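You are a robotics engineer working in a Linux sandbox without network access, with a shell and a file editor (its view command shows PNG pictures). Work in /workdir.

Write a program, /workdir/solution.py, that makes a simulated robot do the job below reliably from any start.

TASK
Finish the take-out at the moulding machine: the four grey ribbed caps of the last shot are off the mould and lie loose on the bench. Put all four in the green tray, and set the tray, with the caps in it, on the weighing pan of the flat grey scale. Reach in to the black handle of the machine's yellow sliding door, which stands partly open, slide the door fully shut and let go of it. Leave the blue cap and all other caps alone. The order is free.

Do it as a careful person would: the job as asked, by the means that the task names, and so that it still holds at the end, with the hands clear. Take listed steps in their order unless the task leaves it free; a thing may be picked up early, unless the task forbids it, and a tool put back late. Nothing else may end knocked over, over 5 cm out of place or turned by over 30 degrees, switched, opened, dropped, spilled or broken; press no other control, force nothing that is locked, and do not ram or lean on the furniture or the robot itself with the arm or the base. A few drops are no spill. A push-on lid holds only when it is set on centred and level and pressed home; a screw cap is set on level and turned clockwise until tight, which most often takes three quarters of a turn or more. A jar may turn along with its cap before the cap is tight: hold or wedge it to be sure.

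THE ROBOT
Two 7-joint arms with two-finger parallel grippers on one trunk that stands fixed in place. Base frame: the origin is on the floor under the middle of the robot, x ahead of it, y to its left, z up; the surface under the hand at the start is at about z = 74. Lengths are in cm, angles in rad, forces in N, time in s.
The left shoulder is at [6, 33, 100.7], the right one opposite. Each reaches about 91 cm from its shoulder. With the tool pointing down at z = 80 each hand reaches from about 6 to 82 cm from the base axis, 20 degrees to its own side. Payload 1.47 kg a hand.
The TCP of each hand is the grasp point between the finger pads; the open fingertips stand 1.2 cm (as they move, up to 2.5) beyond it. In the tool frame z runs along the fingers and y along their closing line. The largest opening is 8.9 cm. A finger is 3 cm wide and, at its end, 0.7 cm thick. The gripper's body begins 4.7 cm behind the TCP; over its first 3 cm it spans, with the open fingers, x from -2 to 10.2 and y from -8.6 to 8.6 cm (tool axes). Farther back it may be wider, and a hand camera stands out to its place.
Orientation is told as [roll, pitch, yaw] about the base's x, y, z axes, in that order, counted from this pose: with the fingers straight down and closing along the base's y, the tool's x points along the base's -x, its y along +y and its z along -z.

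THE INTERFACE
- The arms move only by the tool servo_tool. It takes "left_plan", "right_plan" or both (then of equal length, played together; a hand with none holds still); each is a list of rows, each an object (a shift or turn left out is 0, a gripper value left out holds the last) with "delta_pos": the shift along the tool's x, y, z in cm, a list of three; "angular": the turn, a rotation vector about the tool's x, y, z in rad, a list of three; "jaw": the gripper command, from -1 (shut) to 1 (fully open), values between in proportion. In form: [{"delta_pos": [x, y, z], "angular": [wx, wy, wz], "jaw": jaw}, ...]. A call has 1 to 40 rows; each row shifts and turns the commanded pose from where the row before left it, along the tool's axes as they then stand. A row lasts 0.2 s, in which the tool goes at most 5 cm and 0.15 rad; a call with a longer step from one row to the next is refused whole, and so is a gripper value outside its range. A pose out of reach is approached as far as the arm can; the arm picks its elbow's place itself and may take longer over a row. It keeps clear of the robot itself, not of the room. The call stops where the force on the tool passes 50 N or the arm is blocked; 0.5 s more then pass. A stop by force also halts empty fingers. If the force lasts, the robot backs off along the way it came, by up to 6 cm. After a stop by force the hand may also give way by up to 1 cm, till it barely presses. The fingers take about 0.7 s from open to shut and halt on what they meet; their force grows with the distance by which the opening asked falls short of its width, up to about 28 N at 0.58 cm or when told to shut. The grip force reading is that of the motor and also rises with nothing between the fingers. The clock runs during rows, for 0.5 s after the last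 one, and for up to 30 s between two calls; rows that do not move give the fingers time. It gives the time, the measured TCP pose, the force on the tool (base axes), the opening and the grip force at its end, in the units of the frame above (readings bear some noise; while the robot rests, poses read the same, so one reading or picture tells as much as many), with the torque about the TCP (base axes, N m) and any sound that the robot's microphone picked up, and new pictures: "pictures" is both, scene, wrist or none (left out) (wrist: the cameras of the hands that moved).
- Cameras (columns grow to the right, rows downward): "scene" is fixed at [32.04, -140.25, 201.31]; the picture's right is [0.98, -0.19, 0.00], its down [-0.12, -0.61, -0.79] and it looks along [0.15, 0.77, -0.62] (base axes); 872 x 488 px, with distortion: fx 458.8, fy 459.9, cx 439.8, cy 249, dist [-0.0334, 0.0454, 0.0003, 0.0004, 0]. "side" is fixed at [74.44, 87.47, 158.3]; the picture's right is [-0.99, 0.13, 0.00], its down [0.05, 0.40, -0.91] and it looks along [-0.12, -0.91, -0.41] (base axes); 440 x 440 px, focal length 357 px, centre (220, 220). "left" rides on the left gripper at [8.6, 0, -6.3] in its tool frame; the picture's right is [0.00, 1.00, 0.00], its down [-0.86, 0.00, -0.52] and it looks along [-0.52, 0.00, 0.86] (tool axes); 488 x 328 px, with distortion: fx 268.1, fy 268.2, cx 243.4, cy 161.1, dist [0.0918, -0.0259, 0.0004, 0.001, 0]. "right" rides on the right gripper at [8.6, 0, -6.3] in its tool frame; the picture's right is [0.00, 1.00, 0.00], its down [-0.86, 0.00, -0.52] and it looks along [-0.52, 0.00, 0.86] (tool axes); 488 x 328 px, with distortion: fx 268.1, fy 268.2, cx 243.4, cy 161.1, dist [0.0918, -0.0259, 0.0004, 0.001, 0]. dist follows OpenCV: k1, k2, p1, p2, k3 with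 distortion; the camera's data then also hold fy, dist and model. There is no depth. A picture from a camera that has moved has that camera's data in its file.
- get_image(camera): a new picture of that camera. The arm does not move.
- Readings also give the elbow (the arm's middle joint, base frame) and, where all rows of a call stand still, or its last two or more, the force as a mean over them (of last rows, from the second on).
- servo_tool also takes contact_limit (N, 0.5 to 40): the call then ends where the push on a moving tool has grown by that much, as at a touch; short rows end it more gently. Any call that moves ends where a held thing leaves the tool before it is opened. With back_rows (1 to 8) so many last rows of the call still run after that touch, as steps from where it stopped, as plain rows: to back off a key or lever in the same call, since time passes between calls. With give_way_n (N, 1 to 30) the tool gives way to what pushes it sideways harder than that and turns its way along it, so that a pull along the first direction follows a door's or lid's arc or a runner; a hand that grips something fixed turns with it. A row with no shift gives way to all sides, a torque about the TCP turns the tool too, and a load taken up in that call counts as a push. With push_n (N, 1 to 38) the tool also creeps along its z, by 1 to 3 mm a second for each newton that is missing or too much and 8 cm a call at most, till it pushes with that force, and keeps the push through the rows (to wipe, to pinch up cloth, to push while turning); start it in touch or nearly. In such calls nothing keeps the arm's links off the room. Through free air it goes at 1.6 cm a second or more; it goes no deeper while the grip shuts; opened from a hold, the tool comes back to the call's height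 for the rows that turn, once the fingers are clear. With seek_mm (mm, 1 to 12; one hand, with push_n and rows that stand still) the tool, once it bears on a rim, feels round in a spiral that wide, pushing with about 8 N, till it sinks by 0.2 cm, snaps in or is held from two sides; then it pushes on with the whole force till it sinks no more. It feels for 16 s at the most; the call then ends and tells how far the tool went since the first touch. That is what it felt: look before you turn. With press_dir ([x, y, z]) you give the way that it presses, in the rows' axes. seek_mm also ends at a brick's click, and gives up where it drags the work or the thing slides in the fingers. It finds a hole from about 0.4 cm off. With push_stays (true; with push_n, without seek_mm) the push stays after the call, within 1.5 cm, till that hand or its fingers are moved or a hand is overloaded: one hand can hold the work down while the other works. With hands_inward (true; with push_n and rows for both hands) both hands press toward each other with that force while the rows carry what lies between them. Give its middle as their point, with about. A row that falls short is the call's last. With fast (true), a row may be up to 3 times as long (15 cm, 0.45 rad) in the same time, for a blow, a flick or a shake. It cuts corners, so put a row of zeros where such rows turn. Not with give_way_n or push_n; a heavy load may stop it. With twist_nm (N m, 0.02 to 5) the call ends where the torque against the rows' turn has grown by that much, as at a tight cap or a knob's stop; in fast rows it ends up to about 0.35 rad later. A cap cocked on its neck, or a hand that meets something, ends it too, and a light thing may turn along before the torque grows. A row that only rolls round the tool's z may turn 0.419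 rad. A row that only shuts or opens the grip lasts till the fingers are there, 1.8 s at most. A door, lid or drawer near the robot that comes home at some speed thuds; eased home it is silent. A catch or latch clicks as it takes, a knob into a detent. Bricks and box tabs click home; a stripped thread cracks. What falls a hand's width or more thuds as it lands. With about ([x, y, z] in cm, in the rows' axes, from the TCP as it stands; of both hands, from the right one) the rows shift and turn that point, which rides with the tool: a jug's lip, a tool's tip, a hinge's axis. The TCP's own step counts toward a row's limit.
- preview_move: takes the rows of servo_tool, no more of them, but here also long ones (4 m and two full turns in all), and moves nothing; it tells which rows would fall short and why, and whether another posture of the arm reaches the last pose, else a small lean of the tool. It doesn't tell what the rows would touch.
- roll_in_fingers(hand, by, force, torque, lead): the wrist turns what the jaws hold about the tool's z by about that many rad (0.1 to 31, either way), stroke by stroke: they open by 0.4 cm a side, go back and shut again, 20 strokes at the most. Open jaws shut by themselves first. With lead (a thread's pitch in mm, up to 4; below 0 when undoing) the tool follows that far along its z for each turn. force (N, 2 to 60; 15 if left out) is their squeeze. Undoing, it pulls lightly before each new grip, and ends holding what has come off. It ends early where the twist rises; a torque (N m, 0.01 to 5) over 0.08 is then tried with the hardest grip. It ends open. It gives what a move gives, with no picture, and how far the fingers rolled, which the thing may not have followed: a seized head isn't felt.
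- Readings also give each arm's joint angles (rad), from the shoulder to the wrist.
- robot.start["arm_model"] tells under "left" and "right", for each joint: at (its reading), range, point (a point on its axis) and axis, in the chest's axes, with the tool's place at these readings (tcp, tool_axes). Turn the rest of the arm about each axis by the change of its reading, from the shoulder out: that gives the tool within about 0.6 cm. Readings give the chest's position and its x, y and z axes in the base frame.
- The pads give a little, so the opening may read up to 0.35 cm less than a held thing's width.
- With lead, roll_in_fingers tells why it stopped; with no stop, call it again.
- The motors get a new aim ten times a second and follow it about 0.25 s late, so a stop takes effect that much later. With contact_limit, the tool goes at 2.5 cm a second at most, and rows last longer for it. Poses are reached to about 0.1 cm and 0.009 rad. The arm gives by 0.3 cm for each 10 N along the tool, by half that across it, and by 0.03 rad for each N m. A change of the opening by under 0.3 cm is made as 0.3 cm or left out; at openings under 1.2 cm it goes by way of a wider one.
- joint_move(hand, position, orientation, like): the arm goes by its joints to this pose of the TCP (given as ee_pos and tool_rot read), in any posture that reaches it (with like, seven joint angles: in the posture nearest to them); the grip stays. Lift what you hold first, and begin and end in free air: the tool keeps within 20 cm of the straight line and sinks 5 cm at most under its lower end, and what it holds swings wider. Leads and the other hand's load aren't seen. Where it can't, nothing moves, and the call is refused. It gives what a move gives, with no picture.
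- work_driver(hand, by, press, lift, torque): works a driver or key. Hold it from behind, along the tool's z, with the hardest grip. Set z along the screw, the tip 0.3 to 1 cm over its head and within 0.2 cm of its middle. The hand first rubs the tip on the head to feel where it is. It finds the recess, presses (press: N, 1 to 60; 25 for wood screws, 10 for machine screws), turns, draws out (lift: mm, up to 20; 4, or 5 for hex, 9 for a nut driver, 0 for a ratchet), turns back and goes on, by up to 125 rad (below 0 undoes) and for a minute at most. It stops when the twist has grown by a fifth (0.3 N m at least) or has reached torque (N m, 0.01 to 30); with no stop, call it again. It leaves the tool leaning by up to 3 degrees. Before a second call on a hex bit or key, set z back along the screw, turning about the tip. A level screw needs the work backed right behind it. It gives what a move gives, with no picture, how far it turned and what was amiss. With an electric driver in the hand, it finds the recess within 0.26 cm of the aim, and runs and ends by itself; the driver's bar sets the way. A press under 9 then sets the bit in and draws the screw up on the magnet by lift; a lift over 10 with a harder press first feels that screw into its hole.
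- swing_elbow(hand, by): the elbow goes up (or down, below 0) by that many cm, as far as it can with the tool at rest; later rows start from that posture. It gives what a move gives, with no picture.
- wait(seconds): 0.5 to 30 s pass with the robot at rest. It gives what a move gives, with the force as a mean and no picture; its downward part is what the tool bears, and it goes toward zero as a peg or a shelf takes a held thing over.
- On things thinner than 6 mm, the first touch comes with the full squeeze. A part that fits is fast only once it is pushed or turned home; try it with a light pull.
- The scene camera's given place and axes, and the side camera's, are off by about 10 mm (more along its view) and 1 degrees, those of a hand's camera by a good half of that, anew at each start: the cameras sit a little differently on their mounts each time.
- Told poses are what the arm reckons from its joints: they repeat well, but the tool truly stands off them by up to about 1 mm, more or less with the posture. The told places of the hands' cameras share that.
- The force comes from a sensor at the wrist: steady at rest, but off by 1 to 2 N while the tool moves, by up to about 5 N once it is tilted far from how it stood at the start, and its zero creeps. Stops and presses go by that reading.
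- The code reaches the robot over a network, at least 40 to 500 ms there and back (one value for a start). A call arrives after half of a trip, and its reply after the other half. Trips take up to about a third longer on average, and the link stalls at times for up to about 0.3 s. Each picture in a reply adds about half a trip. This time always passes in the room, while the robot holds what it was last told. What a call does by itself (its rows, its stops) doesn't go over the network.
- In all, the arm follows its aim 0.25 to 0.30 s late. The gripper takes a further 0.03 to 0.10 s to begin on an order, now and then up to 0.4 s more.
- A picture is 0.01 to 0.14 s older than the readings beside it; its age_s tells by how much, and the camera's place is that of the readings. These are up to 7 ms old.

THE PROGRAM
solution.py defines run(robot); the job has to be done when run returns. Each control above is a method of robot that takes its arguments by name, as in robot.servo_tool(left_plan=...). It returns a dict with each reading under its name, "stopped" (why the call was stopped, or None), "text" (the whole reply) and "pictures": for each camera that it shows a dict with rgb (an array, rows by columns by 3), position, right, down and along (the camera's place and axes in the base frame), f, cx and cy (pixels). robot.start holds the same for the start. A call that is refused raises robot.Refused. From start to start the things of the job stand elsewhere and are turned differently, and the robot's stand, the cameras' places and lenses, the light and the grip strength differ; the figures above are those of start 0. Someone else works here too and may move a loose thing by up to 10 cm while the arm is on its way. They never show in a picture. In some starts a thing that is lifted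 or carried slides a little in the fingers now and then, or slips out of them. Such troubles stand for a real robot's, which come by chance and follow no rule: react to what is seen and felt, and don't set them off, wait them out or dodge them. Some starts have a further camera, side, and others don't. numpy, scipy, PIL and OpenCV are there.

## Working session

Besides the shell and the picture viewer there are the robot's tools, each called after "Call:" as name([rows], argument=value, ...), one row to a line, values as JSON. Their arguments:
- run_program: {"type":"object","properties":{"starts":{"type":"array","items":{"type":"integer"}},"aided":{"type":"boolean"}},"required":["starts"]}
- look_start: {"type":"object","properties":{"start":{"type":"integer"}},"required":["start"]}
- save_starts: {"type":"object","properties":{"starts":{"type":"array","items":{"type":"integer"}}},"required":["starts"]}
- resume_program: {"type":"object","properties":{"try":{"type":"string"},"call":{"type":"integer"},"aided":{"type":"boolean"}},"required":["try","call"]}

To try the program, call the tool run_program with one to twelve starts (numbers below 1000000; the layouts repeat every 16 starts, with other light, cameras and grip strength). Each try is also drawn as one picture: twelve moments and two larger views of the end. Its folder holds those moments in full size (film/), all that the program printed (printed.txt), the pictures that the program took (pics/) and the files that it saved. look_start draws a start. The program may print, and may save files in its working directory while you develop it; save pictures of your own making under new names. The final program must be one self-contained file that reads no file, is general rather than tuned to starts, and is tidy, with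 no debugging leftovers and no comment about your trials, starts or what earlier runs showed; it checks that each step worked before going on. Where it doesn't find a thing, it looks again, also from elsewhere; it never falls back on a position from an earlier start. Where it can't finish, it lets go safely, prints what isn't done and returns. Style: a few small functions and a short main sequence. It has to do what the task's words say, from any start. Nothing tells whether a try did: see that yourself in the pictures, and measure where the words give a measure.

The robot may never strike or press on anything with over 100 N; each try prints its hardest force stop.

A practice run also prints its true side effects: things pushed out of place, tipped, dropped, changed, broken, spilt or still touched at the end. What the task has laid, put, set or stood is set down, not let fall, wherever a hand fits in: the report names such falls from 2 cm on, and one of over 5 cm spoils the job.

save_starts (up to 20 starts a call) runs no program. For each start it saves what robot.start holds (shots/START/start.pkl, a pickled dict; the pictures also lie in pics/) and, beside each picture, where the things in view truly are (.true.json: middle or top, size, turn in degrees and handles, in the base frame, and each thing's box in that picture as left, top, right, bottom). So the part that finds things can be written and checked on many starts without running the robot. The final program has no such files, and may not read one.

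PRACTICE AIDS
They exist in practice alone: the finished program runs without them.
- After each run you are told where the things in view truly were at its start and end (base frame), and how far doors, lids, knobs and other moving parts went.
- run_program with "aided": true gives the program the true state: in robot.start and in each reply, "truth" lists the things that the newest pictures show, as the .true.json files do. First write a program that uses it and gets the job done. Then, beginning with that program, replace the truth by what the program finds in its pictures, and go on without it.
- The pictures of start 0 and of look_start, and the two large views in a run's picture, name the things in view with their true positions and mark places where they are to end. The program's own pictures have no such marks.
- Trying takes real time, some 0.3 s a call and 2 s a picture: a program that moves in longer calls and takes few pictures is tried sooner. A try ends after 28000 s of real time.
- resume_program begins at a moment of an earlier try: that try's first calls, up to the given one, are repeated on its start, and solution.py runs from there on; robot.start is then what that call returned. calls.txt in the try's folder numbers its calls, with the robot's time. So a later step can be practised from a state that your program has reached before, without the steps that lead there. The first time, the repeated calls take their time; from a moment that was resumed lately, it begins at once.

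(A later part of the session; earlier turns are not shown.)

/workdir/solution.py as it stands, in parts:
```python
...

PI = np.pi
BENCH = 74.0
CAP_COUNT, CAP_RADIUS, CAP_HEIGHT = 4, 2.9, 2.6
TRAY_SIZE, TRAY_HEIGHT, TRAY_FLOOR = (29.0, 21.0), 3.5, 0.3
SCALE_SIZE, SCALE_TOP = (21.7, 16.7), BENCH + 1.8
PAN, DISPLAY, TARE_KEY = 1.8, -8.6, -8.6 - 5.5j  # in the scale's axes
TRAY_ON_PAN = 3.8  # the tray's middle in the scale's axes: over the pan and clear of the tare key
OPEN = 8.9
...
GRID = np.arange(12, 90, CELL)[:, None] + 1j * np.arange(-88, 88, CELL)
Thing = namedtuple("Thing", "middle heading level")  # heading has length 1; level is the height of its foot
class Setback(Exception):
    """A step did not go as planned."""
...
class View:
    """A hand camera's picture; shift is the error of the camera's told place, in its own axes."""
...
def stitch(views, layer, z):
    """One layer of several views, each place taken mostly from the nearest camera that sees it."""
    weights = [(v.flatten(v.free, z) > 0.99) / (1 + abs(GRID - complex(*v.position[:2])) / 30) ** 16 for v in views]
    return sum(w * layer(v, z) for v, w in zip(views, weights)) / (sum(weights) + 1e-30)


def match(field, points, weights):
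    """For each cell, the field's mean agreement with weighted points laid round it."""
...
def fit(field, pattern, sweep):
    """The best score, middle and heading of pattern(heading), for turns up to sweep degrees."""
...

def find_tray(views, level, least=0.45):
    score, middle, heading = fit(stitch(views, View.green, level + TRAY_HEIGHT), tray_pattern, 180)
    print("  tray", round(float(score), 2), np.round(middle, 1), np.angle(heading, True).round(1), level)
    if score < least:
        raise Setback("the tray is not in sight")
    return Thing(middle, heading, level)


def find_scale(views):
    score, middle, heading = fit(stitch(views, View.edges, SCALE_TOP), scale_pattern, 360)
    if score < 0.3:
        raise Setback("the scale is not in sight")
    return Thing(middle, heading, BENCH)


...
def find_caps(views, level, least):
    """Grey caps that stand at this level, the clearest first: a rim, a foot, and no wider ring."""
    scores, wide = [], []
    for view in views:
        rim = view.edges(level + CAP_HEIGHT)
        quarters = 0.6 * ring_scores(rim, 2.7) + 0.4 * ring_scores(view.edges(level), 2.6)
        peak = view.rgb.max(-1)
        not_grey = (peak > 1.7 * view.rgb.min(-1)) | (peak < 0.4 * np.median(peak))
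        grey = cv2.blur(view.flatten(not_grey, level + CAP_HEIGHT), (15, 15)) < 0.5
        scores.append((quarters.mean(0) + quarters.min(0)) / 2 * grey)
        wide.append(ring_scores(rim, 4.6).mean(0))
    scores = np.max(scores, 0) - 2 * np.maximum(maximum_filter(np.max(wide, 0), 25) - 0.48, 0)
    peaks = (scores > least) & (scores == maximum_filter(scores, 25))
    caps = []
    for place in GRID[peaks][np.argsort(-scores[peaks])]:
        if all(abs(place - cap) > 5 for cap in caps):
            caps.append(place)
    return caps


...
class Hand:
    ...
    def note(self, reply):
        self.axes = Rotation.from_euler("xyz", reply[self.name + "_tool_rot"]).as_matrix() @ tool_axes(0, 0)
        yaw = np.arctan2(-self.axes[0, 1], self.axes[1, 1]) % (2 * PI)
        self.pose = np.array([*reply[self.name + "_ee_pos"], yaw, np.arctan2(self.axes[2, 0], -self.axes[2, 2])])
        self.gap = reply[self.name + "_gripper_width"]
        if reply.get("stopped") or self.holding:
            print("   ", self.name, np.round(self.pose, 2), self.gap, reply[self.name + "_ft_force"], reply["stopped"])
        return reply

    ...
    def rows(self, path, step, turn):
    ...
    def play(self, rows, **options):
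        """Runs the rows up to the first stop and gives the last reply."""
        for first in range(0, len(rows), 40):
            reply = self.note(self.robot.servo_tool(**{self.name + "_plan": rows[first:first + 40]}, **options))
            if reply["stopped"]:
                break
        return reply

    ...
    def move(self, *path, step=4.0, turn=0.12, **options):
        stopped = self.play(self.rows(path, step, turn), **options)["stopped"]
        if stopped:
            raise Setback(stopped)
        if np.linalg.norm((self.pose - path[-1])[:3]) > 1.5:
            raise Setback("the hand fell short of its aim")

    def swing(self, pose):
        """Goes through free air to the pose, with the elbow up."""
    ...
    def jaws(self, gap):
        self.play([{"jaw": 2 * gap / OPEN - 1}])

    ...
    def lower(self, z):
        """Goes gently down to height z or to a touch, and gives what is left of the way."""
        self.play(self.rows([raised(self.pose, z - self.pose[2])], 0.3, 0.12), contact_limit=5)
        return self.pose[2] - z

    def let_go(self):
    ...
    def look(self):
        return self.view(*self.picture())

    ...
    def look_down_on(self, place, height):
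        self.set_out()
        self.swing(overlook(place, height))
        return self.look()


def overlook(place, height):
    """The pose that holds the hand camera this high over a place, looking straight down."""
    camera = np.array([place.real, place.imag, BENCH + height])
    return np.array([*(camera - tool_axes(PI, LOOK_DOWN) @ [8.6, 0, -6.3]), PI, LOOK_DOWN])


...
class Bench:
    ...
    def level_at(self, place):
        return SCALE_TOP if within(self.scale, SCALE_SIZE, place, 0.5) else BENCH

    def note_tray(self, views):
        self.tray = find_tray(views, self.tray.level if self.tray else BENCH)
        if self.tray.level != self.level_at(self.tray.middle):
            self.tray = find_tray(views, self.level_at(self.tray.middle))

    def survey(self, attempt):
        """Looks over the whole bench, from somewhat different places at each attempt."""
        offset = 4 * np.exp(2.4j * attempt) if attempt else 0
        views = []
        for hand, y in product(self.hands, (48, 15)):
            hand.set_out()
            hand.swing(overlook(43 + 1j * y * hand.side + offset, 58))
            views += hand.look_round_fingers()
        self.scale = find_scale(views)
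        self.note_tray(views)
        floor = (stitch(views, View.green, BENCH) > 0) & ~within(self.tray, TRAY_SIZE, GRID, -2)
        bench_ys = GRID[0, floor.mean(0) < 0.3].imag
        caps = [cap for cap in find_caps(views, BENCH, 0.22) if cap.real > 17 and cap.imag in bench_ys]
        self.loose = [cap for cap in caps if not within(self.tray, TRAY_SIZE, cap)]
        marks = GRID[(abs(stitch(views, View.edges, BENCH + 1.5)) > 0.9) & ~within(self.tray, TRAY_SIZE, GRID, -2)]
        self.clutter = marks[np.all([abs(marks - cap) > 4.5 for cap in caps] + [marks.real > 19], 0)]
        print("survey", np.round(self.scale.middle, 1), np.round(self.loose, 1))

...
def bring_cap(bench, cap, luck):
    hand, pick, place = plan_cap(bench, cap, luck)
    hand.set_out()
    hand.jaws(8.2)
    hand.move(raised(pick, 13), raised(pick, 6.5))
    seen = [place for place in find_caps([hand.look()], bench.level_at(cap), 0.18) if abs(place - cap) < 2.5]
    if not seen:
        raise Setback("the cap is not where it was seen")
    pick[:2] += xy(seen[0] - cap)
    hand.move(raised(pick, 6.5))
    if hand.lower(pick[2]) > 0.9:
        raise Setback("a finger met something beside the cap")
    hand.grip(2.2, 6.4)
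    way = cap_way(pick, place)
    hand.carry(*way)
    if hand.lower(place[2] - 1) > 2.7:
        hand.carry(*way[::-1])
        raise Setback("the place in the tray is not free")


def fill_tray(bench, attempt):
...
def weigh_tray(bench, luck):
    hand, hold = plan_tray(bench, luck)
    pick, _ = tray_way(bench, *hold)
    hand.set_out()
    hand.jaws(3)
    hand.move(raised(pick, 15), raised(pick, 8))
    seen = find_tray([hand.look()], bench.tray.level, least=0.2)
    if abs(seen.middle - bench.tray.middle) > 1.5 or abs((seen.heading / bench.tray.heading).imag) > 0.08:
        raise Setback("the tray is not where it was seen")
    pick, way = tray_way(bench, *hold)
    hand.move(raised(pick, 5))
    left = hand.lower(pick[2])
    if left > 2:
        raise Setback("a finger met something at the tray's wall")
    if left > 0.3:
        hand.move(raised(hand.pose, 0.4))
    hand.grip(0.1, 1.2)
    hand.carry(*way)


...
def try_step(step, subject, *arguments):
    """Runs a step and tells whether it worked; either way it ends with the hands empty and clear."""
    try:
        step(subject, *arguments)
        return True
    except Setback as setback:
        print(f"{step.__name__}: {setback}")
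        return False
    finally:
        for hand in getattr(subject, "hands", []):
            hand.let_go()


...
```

View /workdir/dev/z1.png

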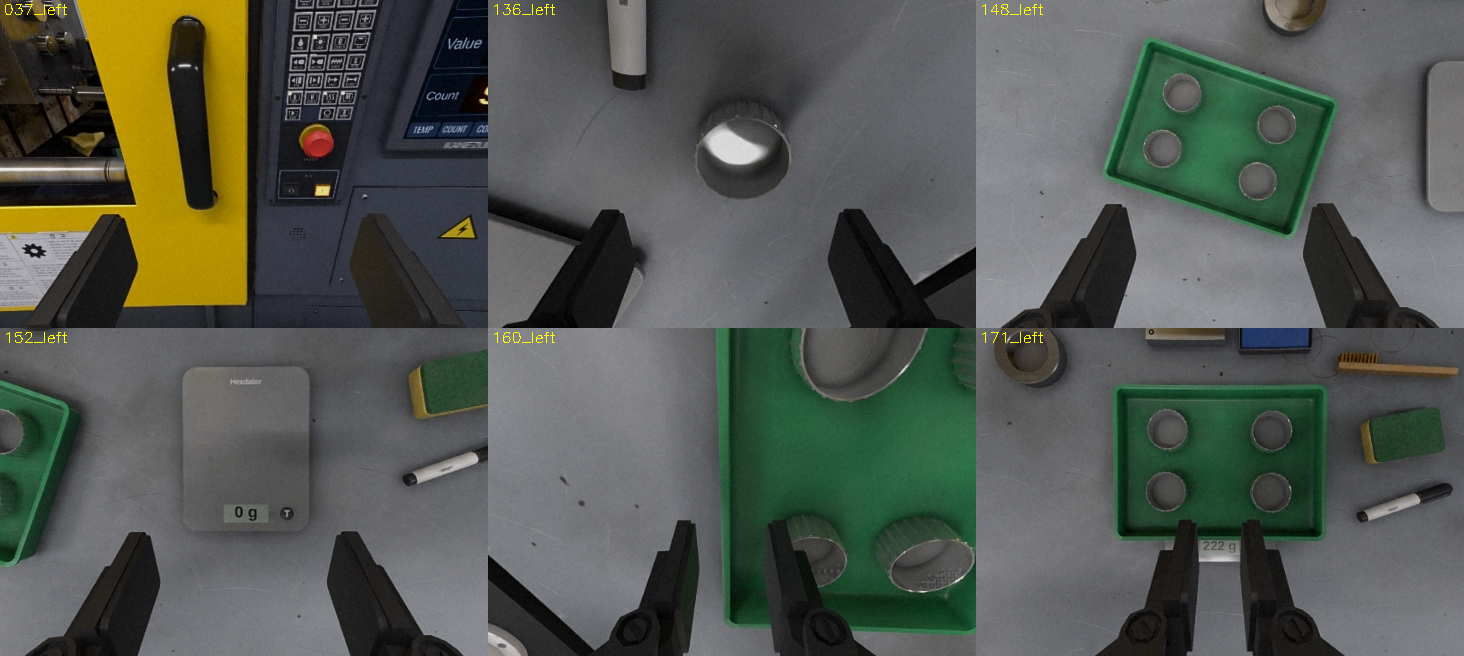

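```bash
cd /workdir && python3 - <<'E'
import re
s=open('solution.py').read()
s=s.replace('''        if reply.get("stopped") or self.holding:
            print("   ", self.name, np.round(self.pose, 2), self.gap, reply[self.name + "_ft_force"], reply["stopped"])
''','''        LOG("      ", reply["clock"], self.name, self.pose.round(2), self.gap, reply[self.name + "_ft_force"], (reply.get("stopped") or "")[:110], reply.get("text", "").partition("heard")[2][:40].partition("\\n")[0])
''')
lines=[]
for l in s.split('\n'):
    if re.match(r'\s*print\("(  |cap|tray|survey|door|handle|after)',l): l=l.replace('print(','LOG(',1)
    lines.append(l)
s='\n'.join(lines)
s=s.replace('''PI = np.pi
''','''LOG = (lambda f: lambda *a: print(*a, file=f, flush=True))(open("log.txt", "w"))
PI = np.pi
''',1)
s=s.replace('''        print(f"{step.__name__}: {setback}")
''','''        print(f"{step.__name__}: {setback}")
        LOG(f"SETBACK {step.__name__}: {setback}")
''')
s=s.replace('''        stopped = self.play(self.rows(path, step, turn), **options)["stopped"]
''','''        stopped = self.play(self.rows(path, step, turn), **options)["stopped"]
        LOG("         err", (self.pose - path[-1]).round(2))
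''')
s=s.replace('''        return self.pose[2] - z
''','''        LOG("         left", round(self.pose[2] - z, 2))
        return self.pose[2] - z
''')
s=s.replace('''        if all(abs(place - cap) > 5 for cap in caps):
            caps.append(place)
''','''        if all(abs(place - cap) > 5 for cap in caps):
            caps.append(place)
    LOG("  caps", *[f"{c:.1f}:{scores[GRID == c][0]:.2f}" for c in caps])
''')
a=s.index('def find_tray'); b=s.index('def find_scale')
s=s[:a]+'''def fit_tray(views, level):
    score, middle, heading = fit(stitch(views, View.green, level + TRAY_HEIGHT), tray_pattern, 180)
    LOG("  tray", round(float(score), 2), np.round(middle, 1), np.angle(heading, True).round(1), level)
    return score, Thing(middle, heading, level)


'''+s[b:]
s=s.replace('''    if score < 0.3:
        raise Setback("the scale''','''    LOG("  scale", round(float(score), 2), np.round(middle, 1), np.angle(heading, True).round(1))
    if score < 0.3:
        raise Setback("the scale''')
a=s.index('    def note_tray'); b=s.index('    def survey')
s=s[:a]+'''    def note_tray(self, views):
        score, tray = max((fit_tray(views, level) for level in (BENCH, SCALE_TOP)), key=lambda result: result[0])
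        if score < 0.35:
            raise Setback("the tray is not in sight")
        self.tray = tray._replace(level=self.level_at(tray.middle))

'''+s[b:]
s=s.replace('''    seen = find_tray([hand.look()], bench.tray.level, least=0.2)
    if abs(''','''    score, seen = fit_tray([hand.look()], bench.tray.level)
    if score < 0.15 or abs(''')
s=s.replace('''        raise Setback("the place in the tray is not free")
''','''        raise Setback("the place in the tray is not free")
    hand.holding = False
''')
s=s.replace('''        self.swing(overlook(place, height))
        return''','''        self.swing(overlook(place, height))
        self.jaws(OPEN)
        return''')
s=s.replace("TRAY_ON_PAN = 3.8 ","TRAY_ON_PAN = 3.6 ")
open('dev/master.py','w').write(s)
E
cp dev/master.py solution.py; grep -n "LOG(\|print(" solution.py | cut -c1-110
```

```text
15:LOG = (lambda f: lambda *a: print(*a, file=f, flush=True))(open("log.txt", "w"))
168:    LOG("  tray", round(float(score), 2), np.round(middle, 1), np.angle(heading, True).round(1), level)
174:    LOG("  scale", round(float(score), 2), np.round(middle, 1), np.angle(heading, True).round(1))
204:    LOG("  caps", *[f"{c:.1f}:{scores[GRID == c][0]:.2f}" for c in caps])
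266:        LOG("      ", reply["clock"], self.name, self.pose.round(2), self.gap, reply[self.name + "_ft_forc
312:        LOG("         err", (self.pose - path[-1]).round(2))
355:        LOG("         left", round(self.pose[2] - z, 2))
459:        LOG("survey", np.round(self.scale.middle, 1), np.round(self.loose, 1))
471:        LOG("  in tray", np.round((np.array(self.in_tray) - self.tray.middle) / self.tray.heading, 1))
520:            LOG("cap", np.round(cap, 1), hand.name, round(cost, 1), pick[3:].round(2), place.round(1))
522:        LOG("  preview fails", hand.name, pick.round(1), place.round(1))
593:            LOG("tray", hand.name, round(cost, 1), np.round(hold, 2))
595:        LOG("  preview fails", hand.name, np.round(hold, 2))
650:        LOG("door", reply["stopped"], "click" in reply["text"])
664:    LOG("handle", handle.round(1))
667:    LOG("after", after.round(1))
680:        print(f"{step.__name__}: {setback}")
681:        LOG(f"SETBACK {step.__name__}: {setback}")
714:        print("Not done: the door is not known to be shut.")
716:        print("Not done: the tray with all four caps is not known to be on the pan.")
```

Call:
run_program(starts=[2,0,3,5,7,11,12,20])

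```text
start 2: the program ran to its end; ended at 816 s after 488 calls; force stops 0; side effects: none; picture: runs/010_start2/film.png
truly, at the start (base frame, cm): moulded cap from the upper near mould core middle [33.2, -16.1, 75.3], turned 78.0 degrees; green cap tray middle [49.0, -15.0, 75.7], turned -90.0 degrees; moulded cap from the upper far mould core middle [21.0, -21.1, 75.3], turned -145.0 degrees; moulded cap from the lower near mould core middle [33.9, -36.8, 75.3], turned -90.0 degrees; moulded cap from the lower far mould core middle [21.1, -43.9, 75.3], turned 121.0 degrees; bench scale pan top [52.8, -47.0, 75.8], turned -90.0 degrees; yellow safety door middle [95.6, 33.6, 151.0], slid to 20.0 (shut 0.0, open 82.0)
truly, at the end (base frame, cm): moulded cap from the upper near mould core middle [44.4, -7.7, 75.7], turned 89.0 degrees; green cap tray middle [49.0, -15.0, 75.7], turned -90.0 degrees; moulded cap from the upper far mould core middle [44.2, -22.3, 75.7], turned -155.0 degrees; moulded cap from the lower near mould core middle [53.4, -7.6, 75.7], turned -56.0 degrees; moulded cap from the lower far mould core middle [53.3, -22.3, 75.7], turned -170.0 degrees; bench scale pan top [52.8, -47.0, 75.8], turned -90.0 degrees; yellow safety door middle [95.6, 13.6, 151.0], slid to -0.0 (shut 0.0, open 82.0)
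truly, parts that move: yellow safety door slides from 0 (shut) to 820 (open) mm: 200 at the start, -0 to 200 on the way, -0 at the end; mould open key slides from 0 (shut) to 2 (open) mm: -0 at the start, -0 to -0 on the way, -0 at the end; nozzle in key slides from 0 (shut) to 2 (open) mm: -0 at the start, -0 to -0 on the way, -0 at the end; semi-auto key slides from 0 (shut) to 2 (open) mm: -0 at the start, -0 to -0 on the way, -0 at the end; lube key slides from 0 (shut) to 2 (open) mm: -0 at the start, -0 to -0 on the way, -0 at the end; cycle start key slides from 0 (shut) to 2 (open) mm: -0 at the start, -0 to -0 on the way, -0 at the end; temperature minus key slides from 0 (shut) to 2 (open) mm: -0 at the start, -0 to -0 on the way, -0 at the end; dose minus key slides from 0 (shut) to 2 (open) mm: -0 at the start, -0 to -0 on the way, -0 at the end
shut_door: the door's handle is not in sight
weigh_tray: the tray is not where it was seen
clear_bench: the tray is not yet on the pan with all caps
weigh_tray: the tray is not where it was seen
clear_bench: the tray is not yet on the pan with all caps
weigh_tray: the tray is not where it was seen
clear_bench: the tray is not yet on the pan with all caps
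weigh_tray: the tray is not where it was seen
clear_bench: the tray is not yet on the pan with all caps
weigh_tray: the tray is not where it was seen
clear_bench: the tray is not yet on the pan with all caps
weigh_tray: the tray is not where it was seen
clear_bench: the tray is not yet on the pan with all caps
weigh_tray: the tray is not where it was seen
clear_bench: the tray is not yet on the pan with all caps
Not done: the tray with all four caps is not known to be on the pan.

start 0: the program ran to its end; ended at 396 s after 221 calls; force stops 0; side effects: none; picture: runs/010_start0/film.png
truly, at the start (base frame, cm): moulded cap from the upper near mould core middle [21.4, -24.4, 75.3], turned -103.0 degrees; green cap tray middle [65.3, -9.1, 75.7], turned 171.0 degrees; moulded cap from the upper far mould core middle [33.0, -46.6, 75.3], turned -151.0 degrees; moulded cap from the lower near mould core middle [39.1, -23.7, 75.3], turned 122.0 degrees; moulded cap from the lower far mould core middle [26.8, -63.6, 75.3], turned -29.0 degrees; bench scale pan top [52.8, -57.0, 75.8], turned -90.0 degrees; yellow safety door middle [95.6, 23.6, 151.0], slid to 20.0 (shut 0.0, open 82.0)
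truly, at the end (base frame, cm): moulded cap from the upper near mould core middle [54.2, -46.5, 77.5], turned 108.0 degrees; green cap tray middle [55.1, -56.6, 77.5], turned 90.0 degrees; moulded cap from the upper far mould core middle [60.6, -49.4, 77.5], turned -151.0 degrees; moulded cap from the lower near mould core middle [51.1, -64.2, 77.5], turned 62.0 degrees; moulded cap from the lower far mould core middle [60.4, -64.4, 77.5], turned -5.0 degrees; bench scale pan top [52.8, -57.0, 75.8], turned -90.0 degrees; yellow safety door middle [95.6, 3.6, 151.0], slid to -0.0 (shut 0.0, open 82.0)
truly, parts that move: yellow safety door slides from 0 (shut) to 820 (open) mm: 200 at the start, -0 to 200 on the way, -0 at the end; mould open key slides from 0 (shut) to 2 (open) mm: -0 at the start, -0 to -0 on the way, -0 at the end; nozzle in key slides from 0 (shut) to 2 (open) mm: -0 at the start, -0 to -0 on the way, -0 at the end; semi-auto key slides from 0 (shut) to 2 (open) mm: -0 at the start, -0 to -0 on the way, -0 at the end; lube key slides from 0 (shut) to 2 (open) mm: -0 at the start, -0 to -0 on the way, -0 at the end; cycle start key slides from 0 (shut) to 2 (open) mm: -0 at the start, -0 to -0 on the way, -0 at the end; temperature minus key slides from 0 (shut) to 2 (open) mm: -0 at the start, -0 to -0 on the way, -0 at the end; dose minus key slides from 0 (shut) to 2 (open) mm: -0 at the start, -0 to -0 on the way, -0 at the end
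shut_door: the door's handle is not in sight
weigh_tray: stopped in row 9 (right hand): the held thing left the tool; the commanded pose is now the measured one
clear_bench: the tray is not in sight

start 3: the program ran to its end; ended at 747 s after 460 calls; force stops 0; side effects: none; picture: runs/010_start3/film.png
truly, at the start (base frame, cm): moulded cap from the upper near mould core middle [35.0, 7.5, 75.3], turned -142.0 degrees; green cap tray middle [45.1, -14.4, 75.7], turned 178.0 degrees; moulded cap from the upper far mould core middle [23.0, -15.3, 75.3], turned -94.0 degrees; moulded cap from the lower near mould core middle [47.3, -38.3, 75.3], turned -54.0 degrees; moulded cap from the lower far mould core middle [27.5, -47.7, 75.3], turned -171.0 degrees; bench scale pan top [52.8, -52.0, 75.8], turned -90.0 degrees; yellow safety door middle [95.6, 28.6, 151.0], slid to 20.0 (shut 0.0, open 82.0)
truly, at the end (base frame, cm): moulded cap from the upper near mould core middle [37.2, -19.0, 75.7], turned -142.0 degrees; green cap tray middle [45.1, -14.4, 75.7], turned 178.0 degrees; moulded cap from the upper far mould core middle [37.8, -9.8, 75.7], turned -47.0 degrees; moulded cap from the lower near mould core middle [52.3, -19.5, 75.7], turned 72.0 degrees; moulded cap from the lower far mould core middle [52.6, -10.6, 75.7], turned -79.0 degrees; bench scale pan top [52.8, -52.0, 75.8], turned -90.0 degrees; yellow safety door middle [95.6, 8.6, 151.0], slid to -0.0 (shut 0.0, open 82.0)
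truly, parts that move: yellow safety door slides from 0 (shut) to 820 (open) mm: 200 at the start, -0 to 200 on the way, -0 at the end; mould open key slides from 0 (shut) to 2 (open) mm: -0 at the start, -0 to -0 on the way, -0 at the end; nozzle in key slides from 0 (shut) to 2 (open) mm: -0 at the start, -0 to -0 on the way, -0 at the end; semi-auto key slides from 0 (shut) to 2 (open) mm: -0 at the start, -0 to -0 on the way, -0 at the end; lube key slides from 0 (shut) to 2 (open) mm: -0 at the start, -0 to -0 on the way, -0 at the end; cycle start key slides from 0 (shut) to 2 (open) mm: -0 at the start, -0 to -0 on the way, -0 at the end; temperature minus key slides from 0 (shut) to 2 (open) mm: -0 at the start, -0 to -0 on the way, -0 at the end; dose minus key slides from 0 (shut) to 2 (open) mm: -0 at the start, -0 to -0 on the way, -0 at the end
shut_door: the door's handle is not in sight
weigh_tray: the tray is not where it was seen
clear_bench: the tray is not in sight
weigh_tray: the tray is not where it was seen
clear_bench: the tray is not in sight
weigh_tray: the tray is not where it was seen
clear_bench: the tray is not in sight
weigh_tray: the tray is not where it was seen
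clear_bench: the tray is not in sight
weigh_tray: the tray is not where it was seen
clear_bench: the tray is not in sight
weigh_tray: the tray is not where it was seen
clear_bench: the tray is not in sight
weigh_tray: the tray is not where it was seen
clear_bench: the tray is not in sight
Not done: the tray with all four caps is not known to be on the pan.

start 5: the program ran to its end; ended at 272 s after 150 calls; force stops 0; side effects: none; picture: runs/010_start5/film.png
truly, at the start (base frame, cm): moulded cap from the upper near mould core middle [30.7, 55.0, 75.3], turned -48.0 degrees; green cap tray middle [50.8, 28.3, 75.7], turned 84.0 degrees; moulded cap from the upper far mould core middle [28.1, 38.8, 75.3], turned 46.0 degrees; moulded cap from the lower near mould core middle [26.7, 28.9, 75.3], turned -126.0 degrees; moulded cap from the lower far mould core middle [35.0, -1.2, 75.3], turned 81.0 degrees; bench scale pan top [52.8, 3.0, 75.8], turned -90.0 degrees; yellow safety door middle [95.6, 83.6, 151.0], slid to 20.0 (shut 0.0, open 82.0)
truly, at the end (base frame, cm): moulded cap from the upper near mould core middle [50.1, -4.4, 77.5], turned -126.0 degrees; green cap tray middle [54.7, 2.8, 77.5], turned 89.0 degrees; moulded cap from the upper far mould core middle [59.3, 10.4, 77.5], turned 29.0 degrees; moulded cap from the lower near mould core middle [59.2, -4.7, 77.5], turned -144.0 degrees; moulded cap from the lower far mould core middle [50.5, 10.4, 77.5], turned 97.0 degrees; bench scale pan top [52.8, 3.0, 75.8], turned -90.0 degrees; yellow safety door middle [95.6, 63.6, 151.0], slid to 0.0 (shut 0.0, open 82.0)
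truly, parts that move: yellow safety door slides from 0 (shut) to 820 (open) mm: 200 at the start, 0 to 200 on the way, 0 at the end; mould open key slides from 0 (shut) to 2 (open) mm: -0 at the start, -0 to -0 on the way, -0 at the end; nozzle in key slides from 0 (shut) to 2 (open) mm: -0 at the start, -0 to -0 on the way, -0 at the end; semi-auto key slides from 0 (shut) to 2 (open) mm: -0 at the start, -0 to -0 on the way, -0 at the end; lube key slides from 0 (shut) to 2 (open) mm: -0 at the start, -0 to -0 on the way, -0 at the end; cycle start key slides from 0 (shut) to 2 (open) mm: -0 at the start, -0 to -0 on the way, -0 at the end; temperature minus key slides from 0 (shut) to 2 (open) mm: -0 at the start, -0 to -0 on the way, -0 at the end; dose minus key slides from 0 (shut) to 2 (open) mm: -0 at the start, -0 to -0 on the way, -0 at the end

start 7: the program ran to its end; ended at 392 s after 213 calls; force stops 0; side effects: none; picture: runs/010_start7/film.png
truly, at the start (base frame, cm): moulded cap from the upper near mould core middle [32.7, -10.9, 75.3], turned 7.0 degrees; green cap tray middle [63.8, -0.3, 75.7], turned -53.0 degrees; moulded cap from the upper far mould core middle [26.3, -28.5, 75.3], turned 145.0 degrees; moulded cap from the lower near mould core middle [23.2, -45.8, 75.3], turned -164.0 degrees; moulded cap from the lower far mould core middle [41.2, -35.5, 75.3], turned -35.0 degrees; bench scale pan top [52.8, -52.0, 75.8], turned -90.0 degrees; yellow safety door middle [95.6, 28.6, 151.0], slid to 20.0 (shut 0.0, open 82.0)
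truly, at the end (base frame, cm): moulded cap from the upper near mould core middle [55.7, -66.2, 77.5], turned -63.0 degrees; green cap tray middle [59.6, -58.5, 77.5], turned -88.0 degrees; moulded cap from the upper far mould core middle [54.7, -51.3, 77.5], turned 109.0 degrees; moulded cap from the lower near mould core middle [63.6, -50.9, 77.5], turned -5.0 degrees; moulded cap from the lower far mould core middle [64.4, -65.0, 77.5], turned -22.0 degrees; bench scale pan top [52.8, -52.0, 75.8], turned -90.0 degrees; yellow safety door middle [95.6, 8.6, 151.0], slid to -0.0 (shut 0.0, open 82.0)
truly, parts that move: yellow safety door slides from 0 (shut) to 820 (open) mm: 200 at the start, -0 to 200 on the way, -0 at the end; mould open key slides from 0 (shut) to 2 (open) mm: -0 at the start, -0 to -0 on the way, -0 at the end; nozzle in key slides from 0 (shut) to 2 (open) mm: -0 at the start, -0 to -0 on the way, -0 at the end; semi-auto key slides from 0 (shut) to 2 (open) mm: -0 at the start, -0 to -0 on the way, -0 at the end; lube key slides from 0 (shut) to 2 (open) mm: -0 at the start, -0 to -0 on the way, -0 at the end; cycle start key slides from 0 (shut) to 2 (open) mm: -0 at the start, -0 to -0 on the way, -0 at the end; temperature minus key slides from 0 (shut) to 2 (open) mm: -0 at the start, -0 to -0 on the way, -0 at the end; dose minus key slides from 0 (shut) to 2 (open) mm: -0 at the start, -0 to -0 on the way, -0 at the end
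shut_door: the door's handle is not in sight
clear_bench: the tray is not yet on the pan with all caps

start 11: the program ran to its end; ended at 930 s after 595 calls; force stops 0; side effects: none; picture: runs/010_start11/film.png
truly, at the start (base frame, cm): moulded cap from the upper near mould core middle [31.1, 61.6, 75.3], turned 54.0 degrees; green cap tray middle [52.8, 45.1, 75.7], turned -88.0 degrees; moulded cap from the upper far mould core middle [26.9, 29.6, 75.3], turned -50.0 degrees; moulded cap from the lower near mould core middle [29.4, -6.3, 75.3], turned 85.0 degrees; moulded cap from the lower far mould core middle [47.6, -11.0, 75.3], turned 26.0 degrees; bench scale pan top [52.8, 3.0, 75.8], turned -90.0 degrees; yellow safety door middle [95.6, 83.6, 151.0], slid to 20.0 (shut 0.0, open 82.0)
truly, at the end (base frame, cm): moulded cap from the upper near mould core middle [50.7, -4.6, 78.1], turned 40.0 degrees; green cap tray middle [54.9, 3.1, 77.9], turned -90.0 degrees; moulded cap from the upper far mould core middle [50.8, 10.2, 77.6], turned -8.0 degrees; moulded cap from the lower near mould core middle [59.8, 10.5, 77.5], turned 174.0 degrees; moulded cap from the lower far mould core middle [47.6, -10.9, 75.4], turned 26.0 degrees; bench scale pan top [52.8, 3.0, 75.8], turned -90.0 degrees; yellow safety door middle [95.6, 63.6, 151.0], slid to 0.0 (shut 0.0, open 82.0)
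truly, parts that move: yellow safety door slides from 0 (shut) to 820 (open) mm: 200 at the start, -0 to 200 on the way, 0 at the end; temp page key slides from 0 (shut) to 2 (open) mm: -0 at the start, -0 to -0 on the way, -0 at the end; emergency stop button slides from 0 (shut) to 6 (open) mm: 0 at the start, 0 to 0 on the way, 0 at the end; power off button slides from 0 (shut) to 3 (open) mm: -0 at the start, -0 to -0 on the way, -0 at the end; ejector retract key slides from 0 (shut) to 2 (open) mm: -0 at the start, -0 to -0 on the way, -0 at the end; slow jog key slides from 0 (shut) to 2 (open) mm: -0 at the start, -0 to -0 on the way, -0 at the end; motor key slides from 0 (shut) to 2 (open) mm: -0 at the start, -0 to -0 on the way, -0 at the end; air blow key slides from 0 (shut) to 2 (open) mm: -0 at the start, -0 to -0 on the way, -0 at the end
clear_bench: the tray is not yet on the pan with all caps
bring_cap: the cap is not where it was seen
bring_cap: the cap is not where it was seen
clear_bench: not all caps are in the tray yet
bring_cap: the cap is not where it was seen
bring_cap: the cap is not where it was seen
clear_bench: not all caps are in the tray yet
bring_cap: the cap is not where it was seen
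bring_cap: the cap is not where it was seen
bring_cap: the cap is not where it was seen
clear_bench: not all caps are in the tray yet
bring_cap: a finger met something beside the cap
bring_cap: the cap is not where it was seen
bring_cap: the cap is not where it was seen
clear_bench: not all caps are in the tray yet
bring_cap: a finger met something beside the cap
bring_cap: the fingers shut to 0.0 cm
bring_cap: the cap is not where it was seen
weigh_tray: the tray is not where it was seen
clear_bench: the tray is not yet on the pan with all caps
bring_cap: the cap is not where it was seen
bring_cap: no way was found to bring the cap to the tray
bring_cap: the cap is not where it was seen
bring_cap: the cap is not where it was seen
weigh_tray: the tray is not where it was seen
clear_bench: the tray is not yet on the pan with all caps
Not done: the tray with all four caps is not known to be on the pan.

start 12: the program ran to its end; ended at 652 s after 378 calls; force stops 0; side effects: sample cap tipped; spare insert tipped; spare insert on the floor; sample cap was pushed out of place; spare insert was pushed out of place; picture: runs/010_start12/film.png
truly, at the start (base frame, cm): moulded cap from the upper near mould core middle [27.8, -5.2, 75.3], turned -80.0 degrees; green cap tray middle [54.8, -2.2, 75.7], turned -52.0 degrees; moulded cap from the upper far mould core middle [43.5, -25.6, 75.3], turned -97.0 degrees; moulded cap from the lower near mould core middle [28.1, -41.6, 75.3], turned 98.0 degrees; moulded cap from the lower far mould core middle [39.5, -70.8, 75.3], turned -104.0 degrees; bench scale pan top [52.8, -57.0, 75.8], turned -90.0 degrees; yellow safety door middle [95.6, 23.6, 151.0], slid to 20.0 (shut 0.0, open 82.0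)
truly, at the end (base frame, cm): moulded cap from the upper near mould core middle [79.2, -54.5, 77.0], turned -155.0 degrees; green cap tray middle [82.8, -46.3, 76.6], turned -79.0 degrees; moulded cap from the upper far mould core middle [77.0, -39.7, 76.2], turned -91.0 degrees; moulded cap from the lower near mould core middle [87.7, -53.0, 76.9], turned 104.0 degrees; moulded cap from the lower far mould core middle [39.5, -70.9, 75.3], turned -104.0 degrees; bench scale pan top [52.8, -57.0, 75.8], turned -90.0 degrees; yellow safety door middle [95.6, 3.6, 151.0], slid to -0.0 (shut 0.0, open 82.0)
truly, parts that move: yellow safety door slides from 0 (shut) to 820 (open) mm: 200 at the start, -0 to 200 on the way, -0 at the end; mould open key slides from 0 (shut) to 2 (open) mm: -0 at the start, -0 to -0 on the way, -0 at the end; nozzle in key slides from 0 (shut) to 2 (open) mm: -0 at the start, -0 to -0 on the way, -0 at the end; semi-auto key slides from 0 (shut) to 2 (open) mm: -0 at the start, -0 to -0 on the way, -0 at the end; lube key slides from 0 (shut) to 2 (open) mm: -0 at the start, -0 to -0 on the way, -0 at the end; cycle start key slides from 0 (shut) to 2 (open) mm: -0 at the start, -0 to -0 on the way, -0 at the end; temperature minus key slides from 0 (shut) to 2 (open) mm: -0 at the start, -0 to -0 on the way, -0 at the end; dose minus key slides from 0 (shut) to 2 (open) mm: -0 at the start, -0 to -0 on the way, -0 at the end
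shut_door: the door's handle is not in sight
clear_bench: the tray is not yet on the pan with all caps
bring_cap: the place in the tray is not free
bring_cap: the cap is not where it was seen
clear_bench: not all caps are in the tray yet
bring_cap: the place in the tray is not free
clear_bench: not all caps are in the tray yet
clear_bench: the tray is not in sight
clear_bench: the tray is not in sight
clear_bench: the tray is not in sight
clear_bench: the tray is not in sight
Not done: the tray with all four caps is not known to be on the pan.

start 20: the program ran to its end; ended at 736 s after 516 calls; force stops 0; side effects: none; picture: runs/010_start20/film.png
truly, at the start (base frame, cm): moulded cap from the upper near mould core middle [21.0, -17.7, 75.3], turned 162.0 degrees; green cap tray middle [49.0, -20.0, 75.7], turned -90.0 degrees; moulded cap from the upper far mould core middle [31.0, -29.9, 75.3], turned -116.0 degrees; moulded cap from the lower near mould core middle [29.4, -18.6, 75.3], turned 172.0 degrees; moulded cap from the lower far mould core middle [25.7, -50.9, 75.3], turned -52.0 degrees; bench scale pan top [52.8, -52.0, 75.8], turned -90.0 degrees; yellow safety door middle [95.6, 28.6, 151.0], slid to 20.0 (shut 0.0, open 82.0)
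truly, at the end (base frame, cm): moulded cap from the upper near mould core middle [53.4, -27.0, 75.7], turned 151.0 degrees; green cap tray middle [49.0, -20.0, 75.7], turned -90.0 degrees; moulded cap from the upper far mould core middle [44.3, -12.2, 75.7], turned -94.0 degrees; moulded cap from the lower near mould core middle [53.2, -12.0, 75.7], turned 173.0 degrees; moulded cap from the lower far mould core middle [44.5, -27.1, 75.7], turned 17.0 degrees; bench scale pan top [52.8, -52.0, 75.8], turned -90.0 degrees; yellow safety door middle [95.6, 8.6, 151.0], slid to -0.0 (shut 0.0, open 82.0)
truly, parts that move: yellow safety door slides from 0 (shut) to 820 (open) mm: 200 at the start, 0 to 200 on the way, -0 at the end; mould open key slides from 0 (shut) to 2 (open) mm: -0 at the start, -0 to -0 on the way, -0 at the end; nozzle in key slides from 0 (shut) to 2 (open) mm: -0 at the start, -0 to -0 on the way, -0 at the end; semi-auto key slides from 0 (shut) to 2 (open) mm: -0 at the start, -0 to -0 on the way, -0 at the end; lube key slides from 0 (shut) to 2 (open) mm: -0 at the start, -0 to -0 on the way, -0 at the end; cycle start key slides from 0 (shut) to 2 (open) mm: -0 at the start, -0 to -0 on the way, -0 at the end; temperature minus key slides from 0 (shut) to 2 (open) mm: -0 at the start, -0 to -0 on the way, -0 at the end; dose minus key slides from 0 (shut) to 2 (open) mm: -0 at the start, -0 to -0 on the way, -0 at the end
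shut_door: the door's handle is not in sight
weigh_tray: the tray is not where it was seen
clear_bench: the tray is not yet on the pan with all caps
weigh_tray: the tray is not where it was seen
clear_bench: the tray is not yet on the pan with all caps
weigh_tray: the tray is not where it was seen
clear_bench: the tray is not yet on the pan with all caps
weigh_tray: the tray is not where it was seen
clear_bench: the tray is not yet on the pan with all caps
weigh_tray: the tray is not where it was seen
clear_bench: the tray is not yet on the pan with all caps
weigh_tray: the tray is not where it was seen
clear_bench: the tray is not yet on the pan with all caps
weigh_tray: the tray is not where it was seen
clear_bench: the tray is not yet on the pan with all caps
Not done: the tray with all four caps is not known to be on the pan.
```

```bash
cd /workdir/runs; for s in 2 3 20; do echo == $s; grep -v "^      " 010_start$s/log.txt | grep -B5 -A1 -m1 "SETBACK weigh"; done; for s in 7 12; do echo == $s;  grep -v "^      " 010_start$s/log.txt | grep -v "^  tray.*75.8$" | cut -c1-170 | head -44; done
```

```text
== 2
  tray 0.57 (48.8-15.6j) 90.5 75.8
  caps 44.0-8.0j:0.64 53.2-7.4j:0.64 44.0-22.4j:0.63 53.0-21.8j:0.62
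  in tray [ 7. +4.8j  7.6-4.4j -7.4+4.8j -6.8-4.2j]
tray right 1.2 [0.  -10.3j 4.71 +0.j  0.   +0.j  0.01 +0.j ]
  tray 0.28 (45.4-19j) 0.5 74.0
SETBACK weigh_tray: the tray is not where it was seen
  tray 0.4 (49-16j) 90.0 74.0
== 3
  tray 0.64 (44.4-14.8j) 177.5 75.8
  caps 52.2-20.0j:0.66 52.2-10.8j:0.66 38.0-10.2j:0.64 37.4-19.4j:0.63
  in tray [-7.4+4.9j -7. -4.3j  7.2-4.3j  7.4+4.9j]
tray right 1.8 [ 0.  +10.3j  3.1  +0.j   0.   +0.j  -1.53 +0.j ]
  tray 0.32 (41.4-10.6j) 87.5 74.0
SETBACK weigh_tray: the tray is not where it was seen
  tray 0.28 (45.2-17.2j) 0.0 74.0
== 20
  tray 0.64 (48.8-19.6j) 90.0 75.8
  caps 53.2-26.2j:0.72 44.2-12.0j:0.70 44.2-26.4j:0.65 53.2-11.4j:0.62
  in tray [-6.6-4.4j  7.6+4.6j -6.8+4.6j  8.2-4.4j]
tray right 1.2 [0.  -10.3j 1.57 +0.j  0.   +0.j  0.01 +0.j ]
  tray 0.32 (45.4-16.2j) 0.5 74.0
SETBACK weigh_tray: the tray is not where it was seen
  tray 0.39 (45-24.8j) 0.0 74.0
== 7
SETBACK shut_door: the door's handle is not in sight
handle [ 90.5 -19.1 122.3]
door stopped in row 25 (right hand): the force on the tool changed by as much as was asked; the commanded pose now lies on the row's line, as far along as the tool got Tr
after [ 90.6 -39.1 122.2]
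  scale 0.75 (51.4-52j) 1.0
  tray 0.74 (63.4-0.4j) 128.0 74.0
  caps 33.0-11.2j:0.85 26.6-29.2j:0.77 24.2-45.8j:0.61 41.2-35.6j:0.47 33.4+48.8j:0.29 39.0+45.6j:0.29
survey (51.4-52j) [33. -11.2j 26.6-29.2j 24.2-45.8j 41.2-35.6j]
  tray 0.92 (64-0.2j) 128.0 74.0
  caps 42.4-34.2j:0.30
  in tray []
cap (33-11.2j) right 0.2 [3.9 0. ] [65.1 -8.9 77.   3.3  0. ]
  caps 32.8-11.0j:0.47
  tray 0.92 (64-0.2j) 128.0 74.0
  caps 65.2-8.4j:0.67 43.0-34.4j:0.25 64.8-14.2j:0.23
  in tray [ -7.2+4.1j -11.5+8.j ]
cap (26.6-29.2j) right 0.5 [3.3 0. ] [55.8  2.9 77.   3.3  0. ]
  caps 26.4-28.6j:0.45 23.6-45.4j:0.21
  tray 0.91 (64-0.2j) 128.0 74.0
  caps 65.2-8.4j:0.68 56.2+2.6j:0.60 42.4-34.2j:0.25 65.0-14.2j:0.23
  in tray [ -7.2+4.1j   7. +4.4j -11.6+7.8j]
cap (24.2-45.8j) right 3.0 [0.3  0.25] [62.7  8.3 77.3  3.7  0.2]
  caps 23.2-46.0j:0.52
  tray 0.91 (64-0.2j) 128.0 74.0
  caps 65.2-8.4j:0.67 56.2+2.6j:0.66 63.0+8.0j:0.63 42.4-34.0j:0.24 57.4+8.2j:0.22
  in tray [-7.2+4.1j  7. +4.4j  7.1-4.3j 10.7+0.j ]
  scale 0.77 (51.2-52j) 1.0
  tray 0.92 (64-0.2j) 128.0 74.0
  caps 65.4-8.4j:0.69 56.2+2.6j:0.64 62.8+8.0j:0.63 42.6-34.0j:0.23 65.0-14.2j:0.22
  in tray [ -7.3+3.9j   7. +4.4j   7.2-4.1j -11.6+7.8j]
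tray right 1.4 [ 0.  +10.3j  2.23 +0.j   0.   +0.j  -0.65 +0.j ]
  tray 0.31 (63.8-0.4j) 128.0 74.0
  tray 0.48 (55.8-50.8j) 92.0 74.0
  caps 50.2-44.8j:0.60 51.0-59.0j:0.59 59.2-44.0j:0.56 41.8-37.0j:0.40
  in tray [ 7.1+4.6j -7.1+4.2j  7.7-4.4j]
SETBACK clear_bench: the tray is not yet on the pan with all caps
  scale 0.54 (56-58.8j) 2.5
  tray 0.5 (55.2-51j) 92.0 74.0
  caps 31.2+50.6j:0.73 51.2-45.4j:0.60 60.6-45.0j:0.56 51.4-59.4j:0.55 41.2-35.8j:0.53 43.0-57.8j:0.28 37.6+47.0j:0.26 28.2+37.4j:0.25 42.6-46.2j:0.23
survey (56-58.8j) [41.2-35.8j 43. -57.8j 28.2+37.4j 42.6-46.2j]
  tray 0.48 (55.8-50.8j) 92.0 74.0
  caps 50.2-44.8j:0.62 59.2-44.0j:0.58 51.2-59.4j:0.53 41.8-37.0j:0.46
  in tray [ 7.1+4.6j  7.7-4.4j -7.5+4.j ]
cap (41.2-35.8j) right 0.8 [2.7 0. ] [ 59.7 -58.2  78.8   2.9   0. ]
== 12
SETBACK shut_door: the door's handle is not in sight
handle [ 90.5 -24.3 122.4]
door stopped in row 24 (right hand): the force on the tool changed by as much as was asked; the commanded pose now lies on the row's line, as far along as the tool got Tr
after [ 90.4 -44.3 122.4]
  scale 0.81 (51.4-57.4j) 0.0
  tray 0.84 (55.2-2.6j) 128.5 74.0
  caps 28.2-5.6j:0.76 28.6-42.2j:0.74 43.8-26.0j:0.57 39.6-72.0j:0.42 39.6+43.6j:0.27 31.6+62.4j:0.23
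survey (51.4-57.4j) [28.2 -5.6j 28.6-42.2j 43.8-26.j  39.6-72.j  31.6+62.4j]
  tray 0.89 (55-2.4j) 128.5 74.0
  caps 44.0-25.6j:0.29 30.8-5.4j:0.27
  in tray []
cap (28.2-5.6j) right 0.2 [4.1 0. ] [ 56.1 -11.1  77.    3.3   0. ]
  caps 27.8-5.2j:0.59
  tray 0.9 (55-2.4j) 128.5 74.0
  caps 56.2-11.0j:0.70 44.2-25.6j:0.30
  in tray [-7.5+4.4j]
cap (28.6-42.2j) right 0.2 [2.7 0. ] [63.2 -5.5 77.   3.3  0. ]
  caps 28.2-41.6j:0.55
  tray 0.89 (55-2.4j) 128.5 74.0
  caps 56.4-11.2j:0.70 63.2-5.6j:0.67 44.2-25.8j:0.27
  in tray [-7.8+4.4j -7.6-4.4j]
cap (43.8-26j) right 0.2 [3.3 0. ] [46.8  0.7 77.   3.9  0. ]
  caps 43.4-25.6j:0.53
  tray 0.89 (55-2.4j) 128.5 74.0
  caps 47.4+0.2j:0.68 63.2-5.6j:0.67 56.4-11.2j:0.67 42.0+1.8j:0.25
  in tray [ 6.8+4.3j -7.6-4.4j -7.8+4.4j 11.4+7.6j]
  scale 0.87 (51.2-57.2j) 0.0
  tray 0.89 (55-2.4j) 128.5 74.0
  caps 56.2-11.2j:0.72 63.2-5.6j:0.66 47.4+0.2j:0.64 41.8+1.8j:0.26
  in tray [-7.6+4.5j -7.6-4.4j  6.8+4.3j 11.5+7.7j]
tray right 1.4 [ 0.  +10.3j  2.24 +0.j   0.   +0.j  -0.67 +0.j ]
  tray 0.34 (54.8-2.4j) 129.0 74.0
  tray 0.49 (58.6-52.4j) 0.5 74.0
  caps 50.6-50.6j:0.69 59.4-65.0j:0.67 50.4-64.8j:0.65 40.4-70.2j:0.37 70.2-31.4j:0.31
  in tray [ 6.6+4.4j -7.8-4.4j -7.6+4.6j]
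SETBACK clear_bench: the tray is not yet on the pan with all caps
  scale 0.54 (56-65.6j) -0.5
  tray 0.48 (59.2-53j) 0.5 74.0
  caps 51.2-52.0j:0.60 61.0-66.0j:0.59 39.8-71.0j:0.51 51.2-66.4j:0.50 32.2+33.2j:0.28 42.8-63.0j:0.27 42.8-51.6j:0.26 29.0+64.8j:0.23
survey (56-65.6j) [39.8-71.j  32.2+33.2j 42.8-63.j  42.8-51.6j 29. +64.8j]
  tray 0.49 (58.6-52.4j) 0.5 74.0
  caps 50.4-65.2j:0.69 59.8-65.0j:0.63 50.6-50.2j:0.63 40.0-70.8j:0.41
  in tray [-7.8+4.6j -7.6-4.8j  7.2+4.4j]
cap (39.8-71j) right 1.4 [3.5 0. ] [ 59.5 -49.9  77.    3.1   0. ]
```

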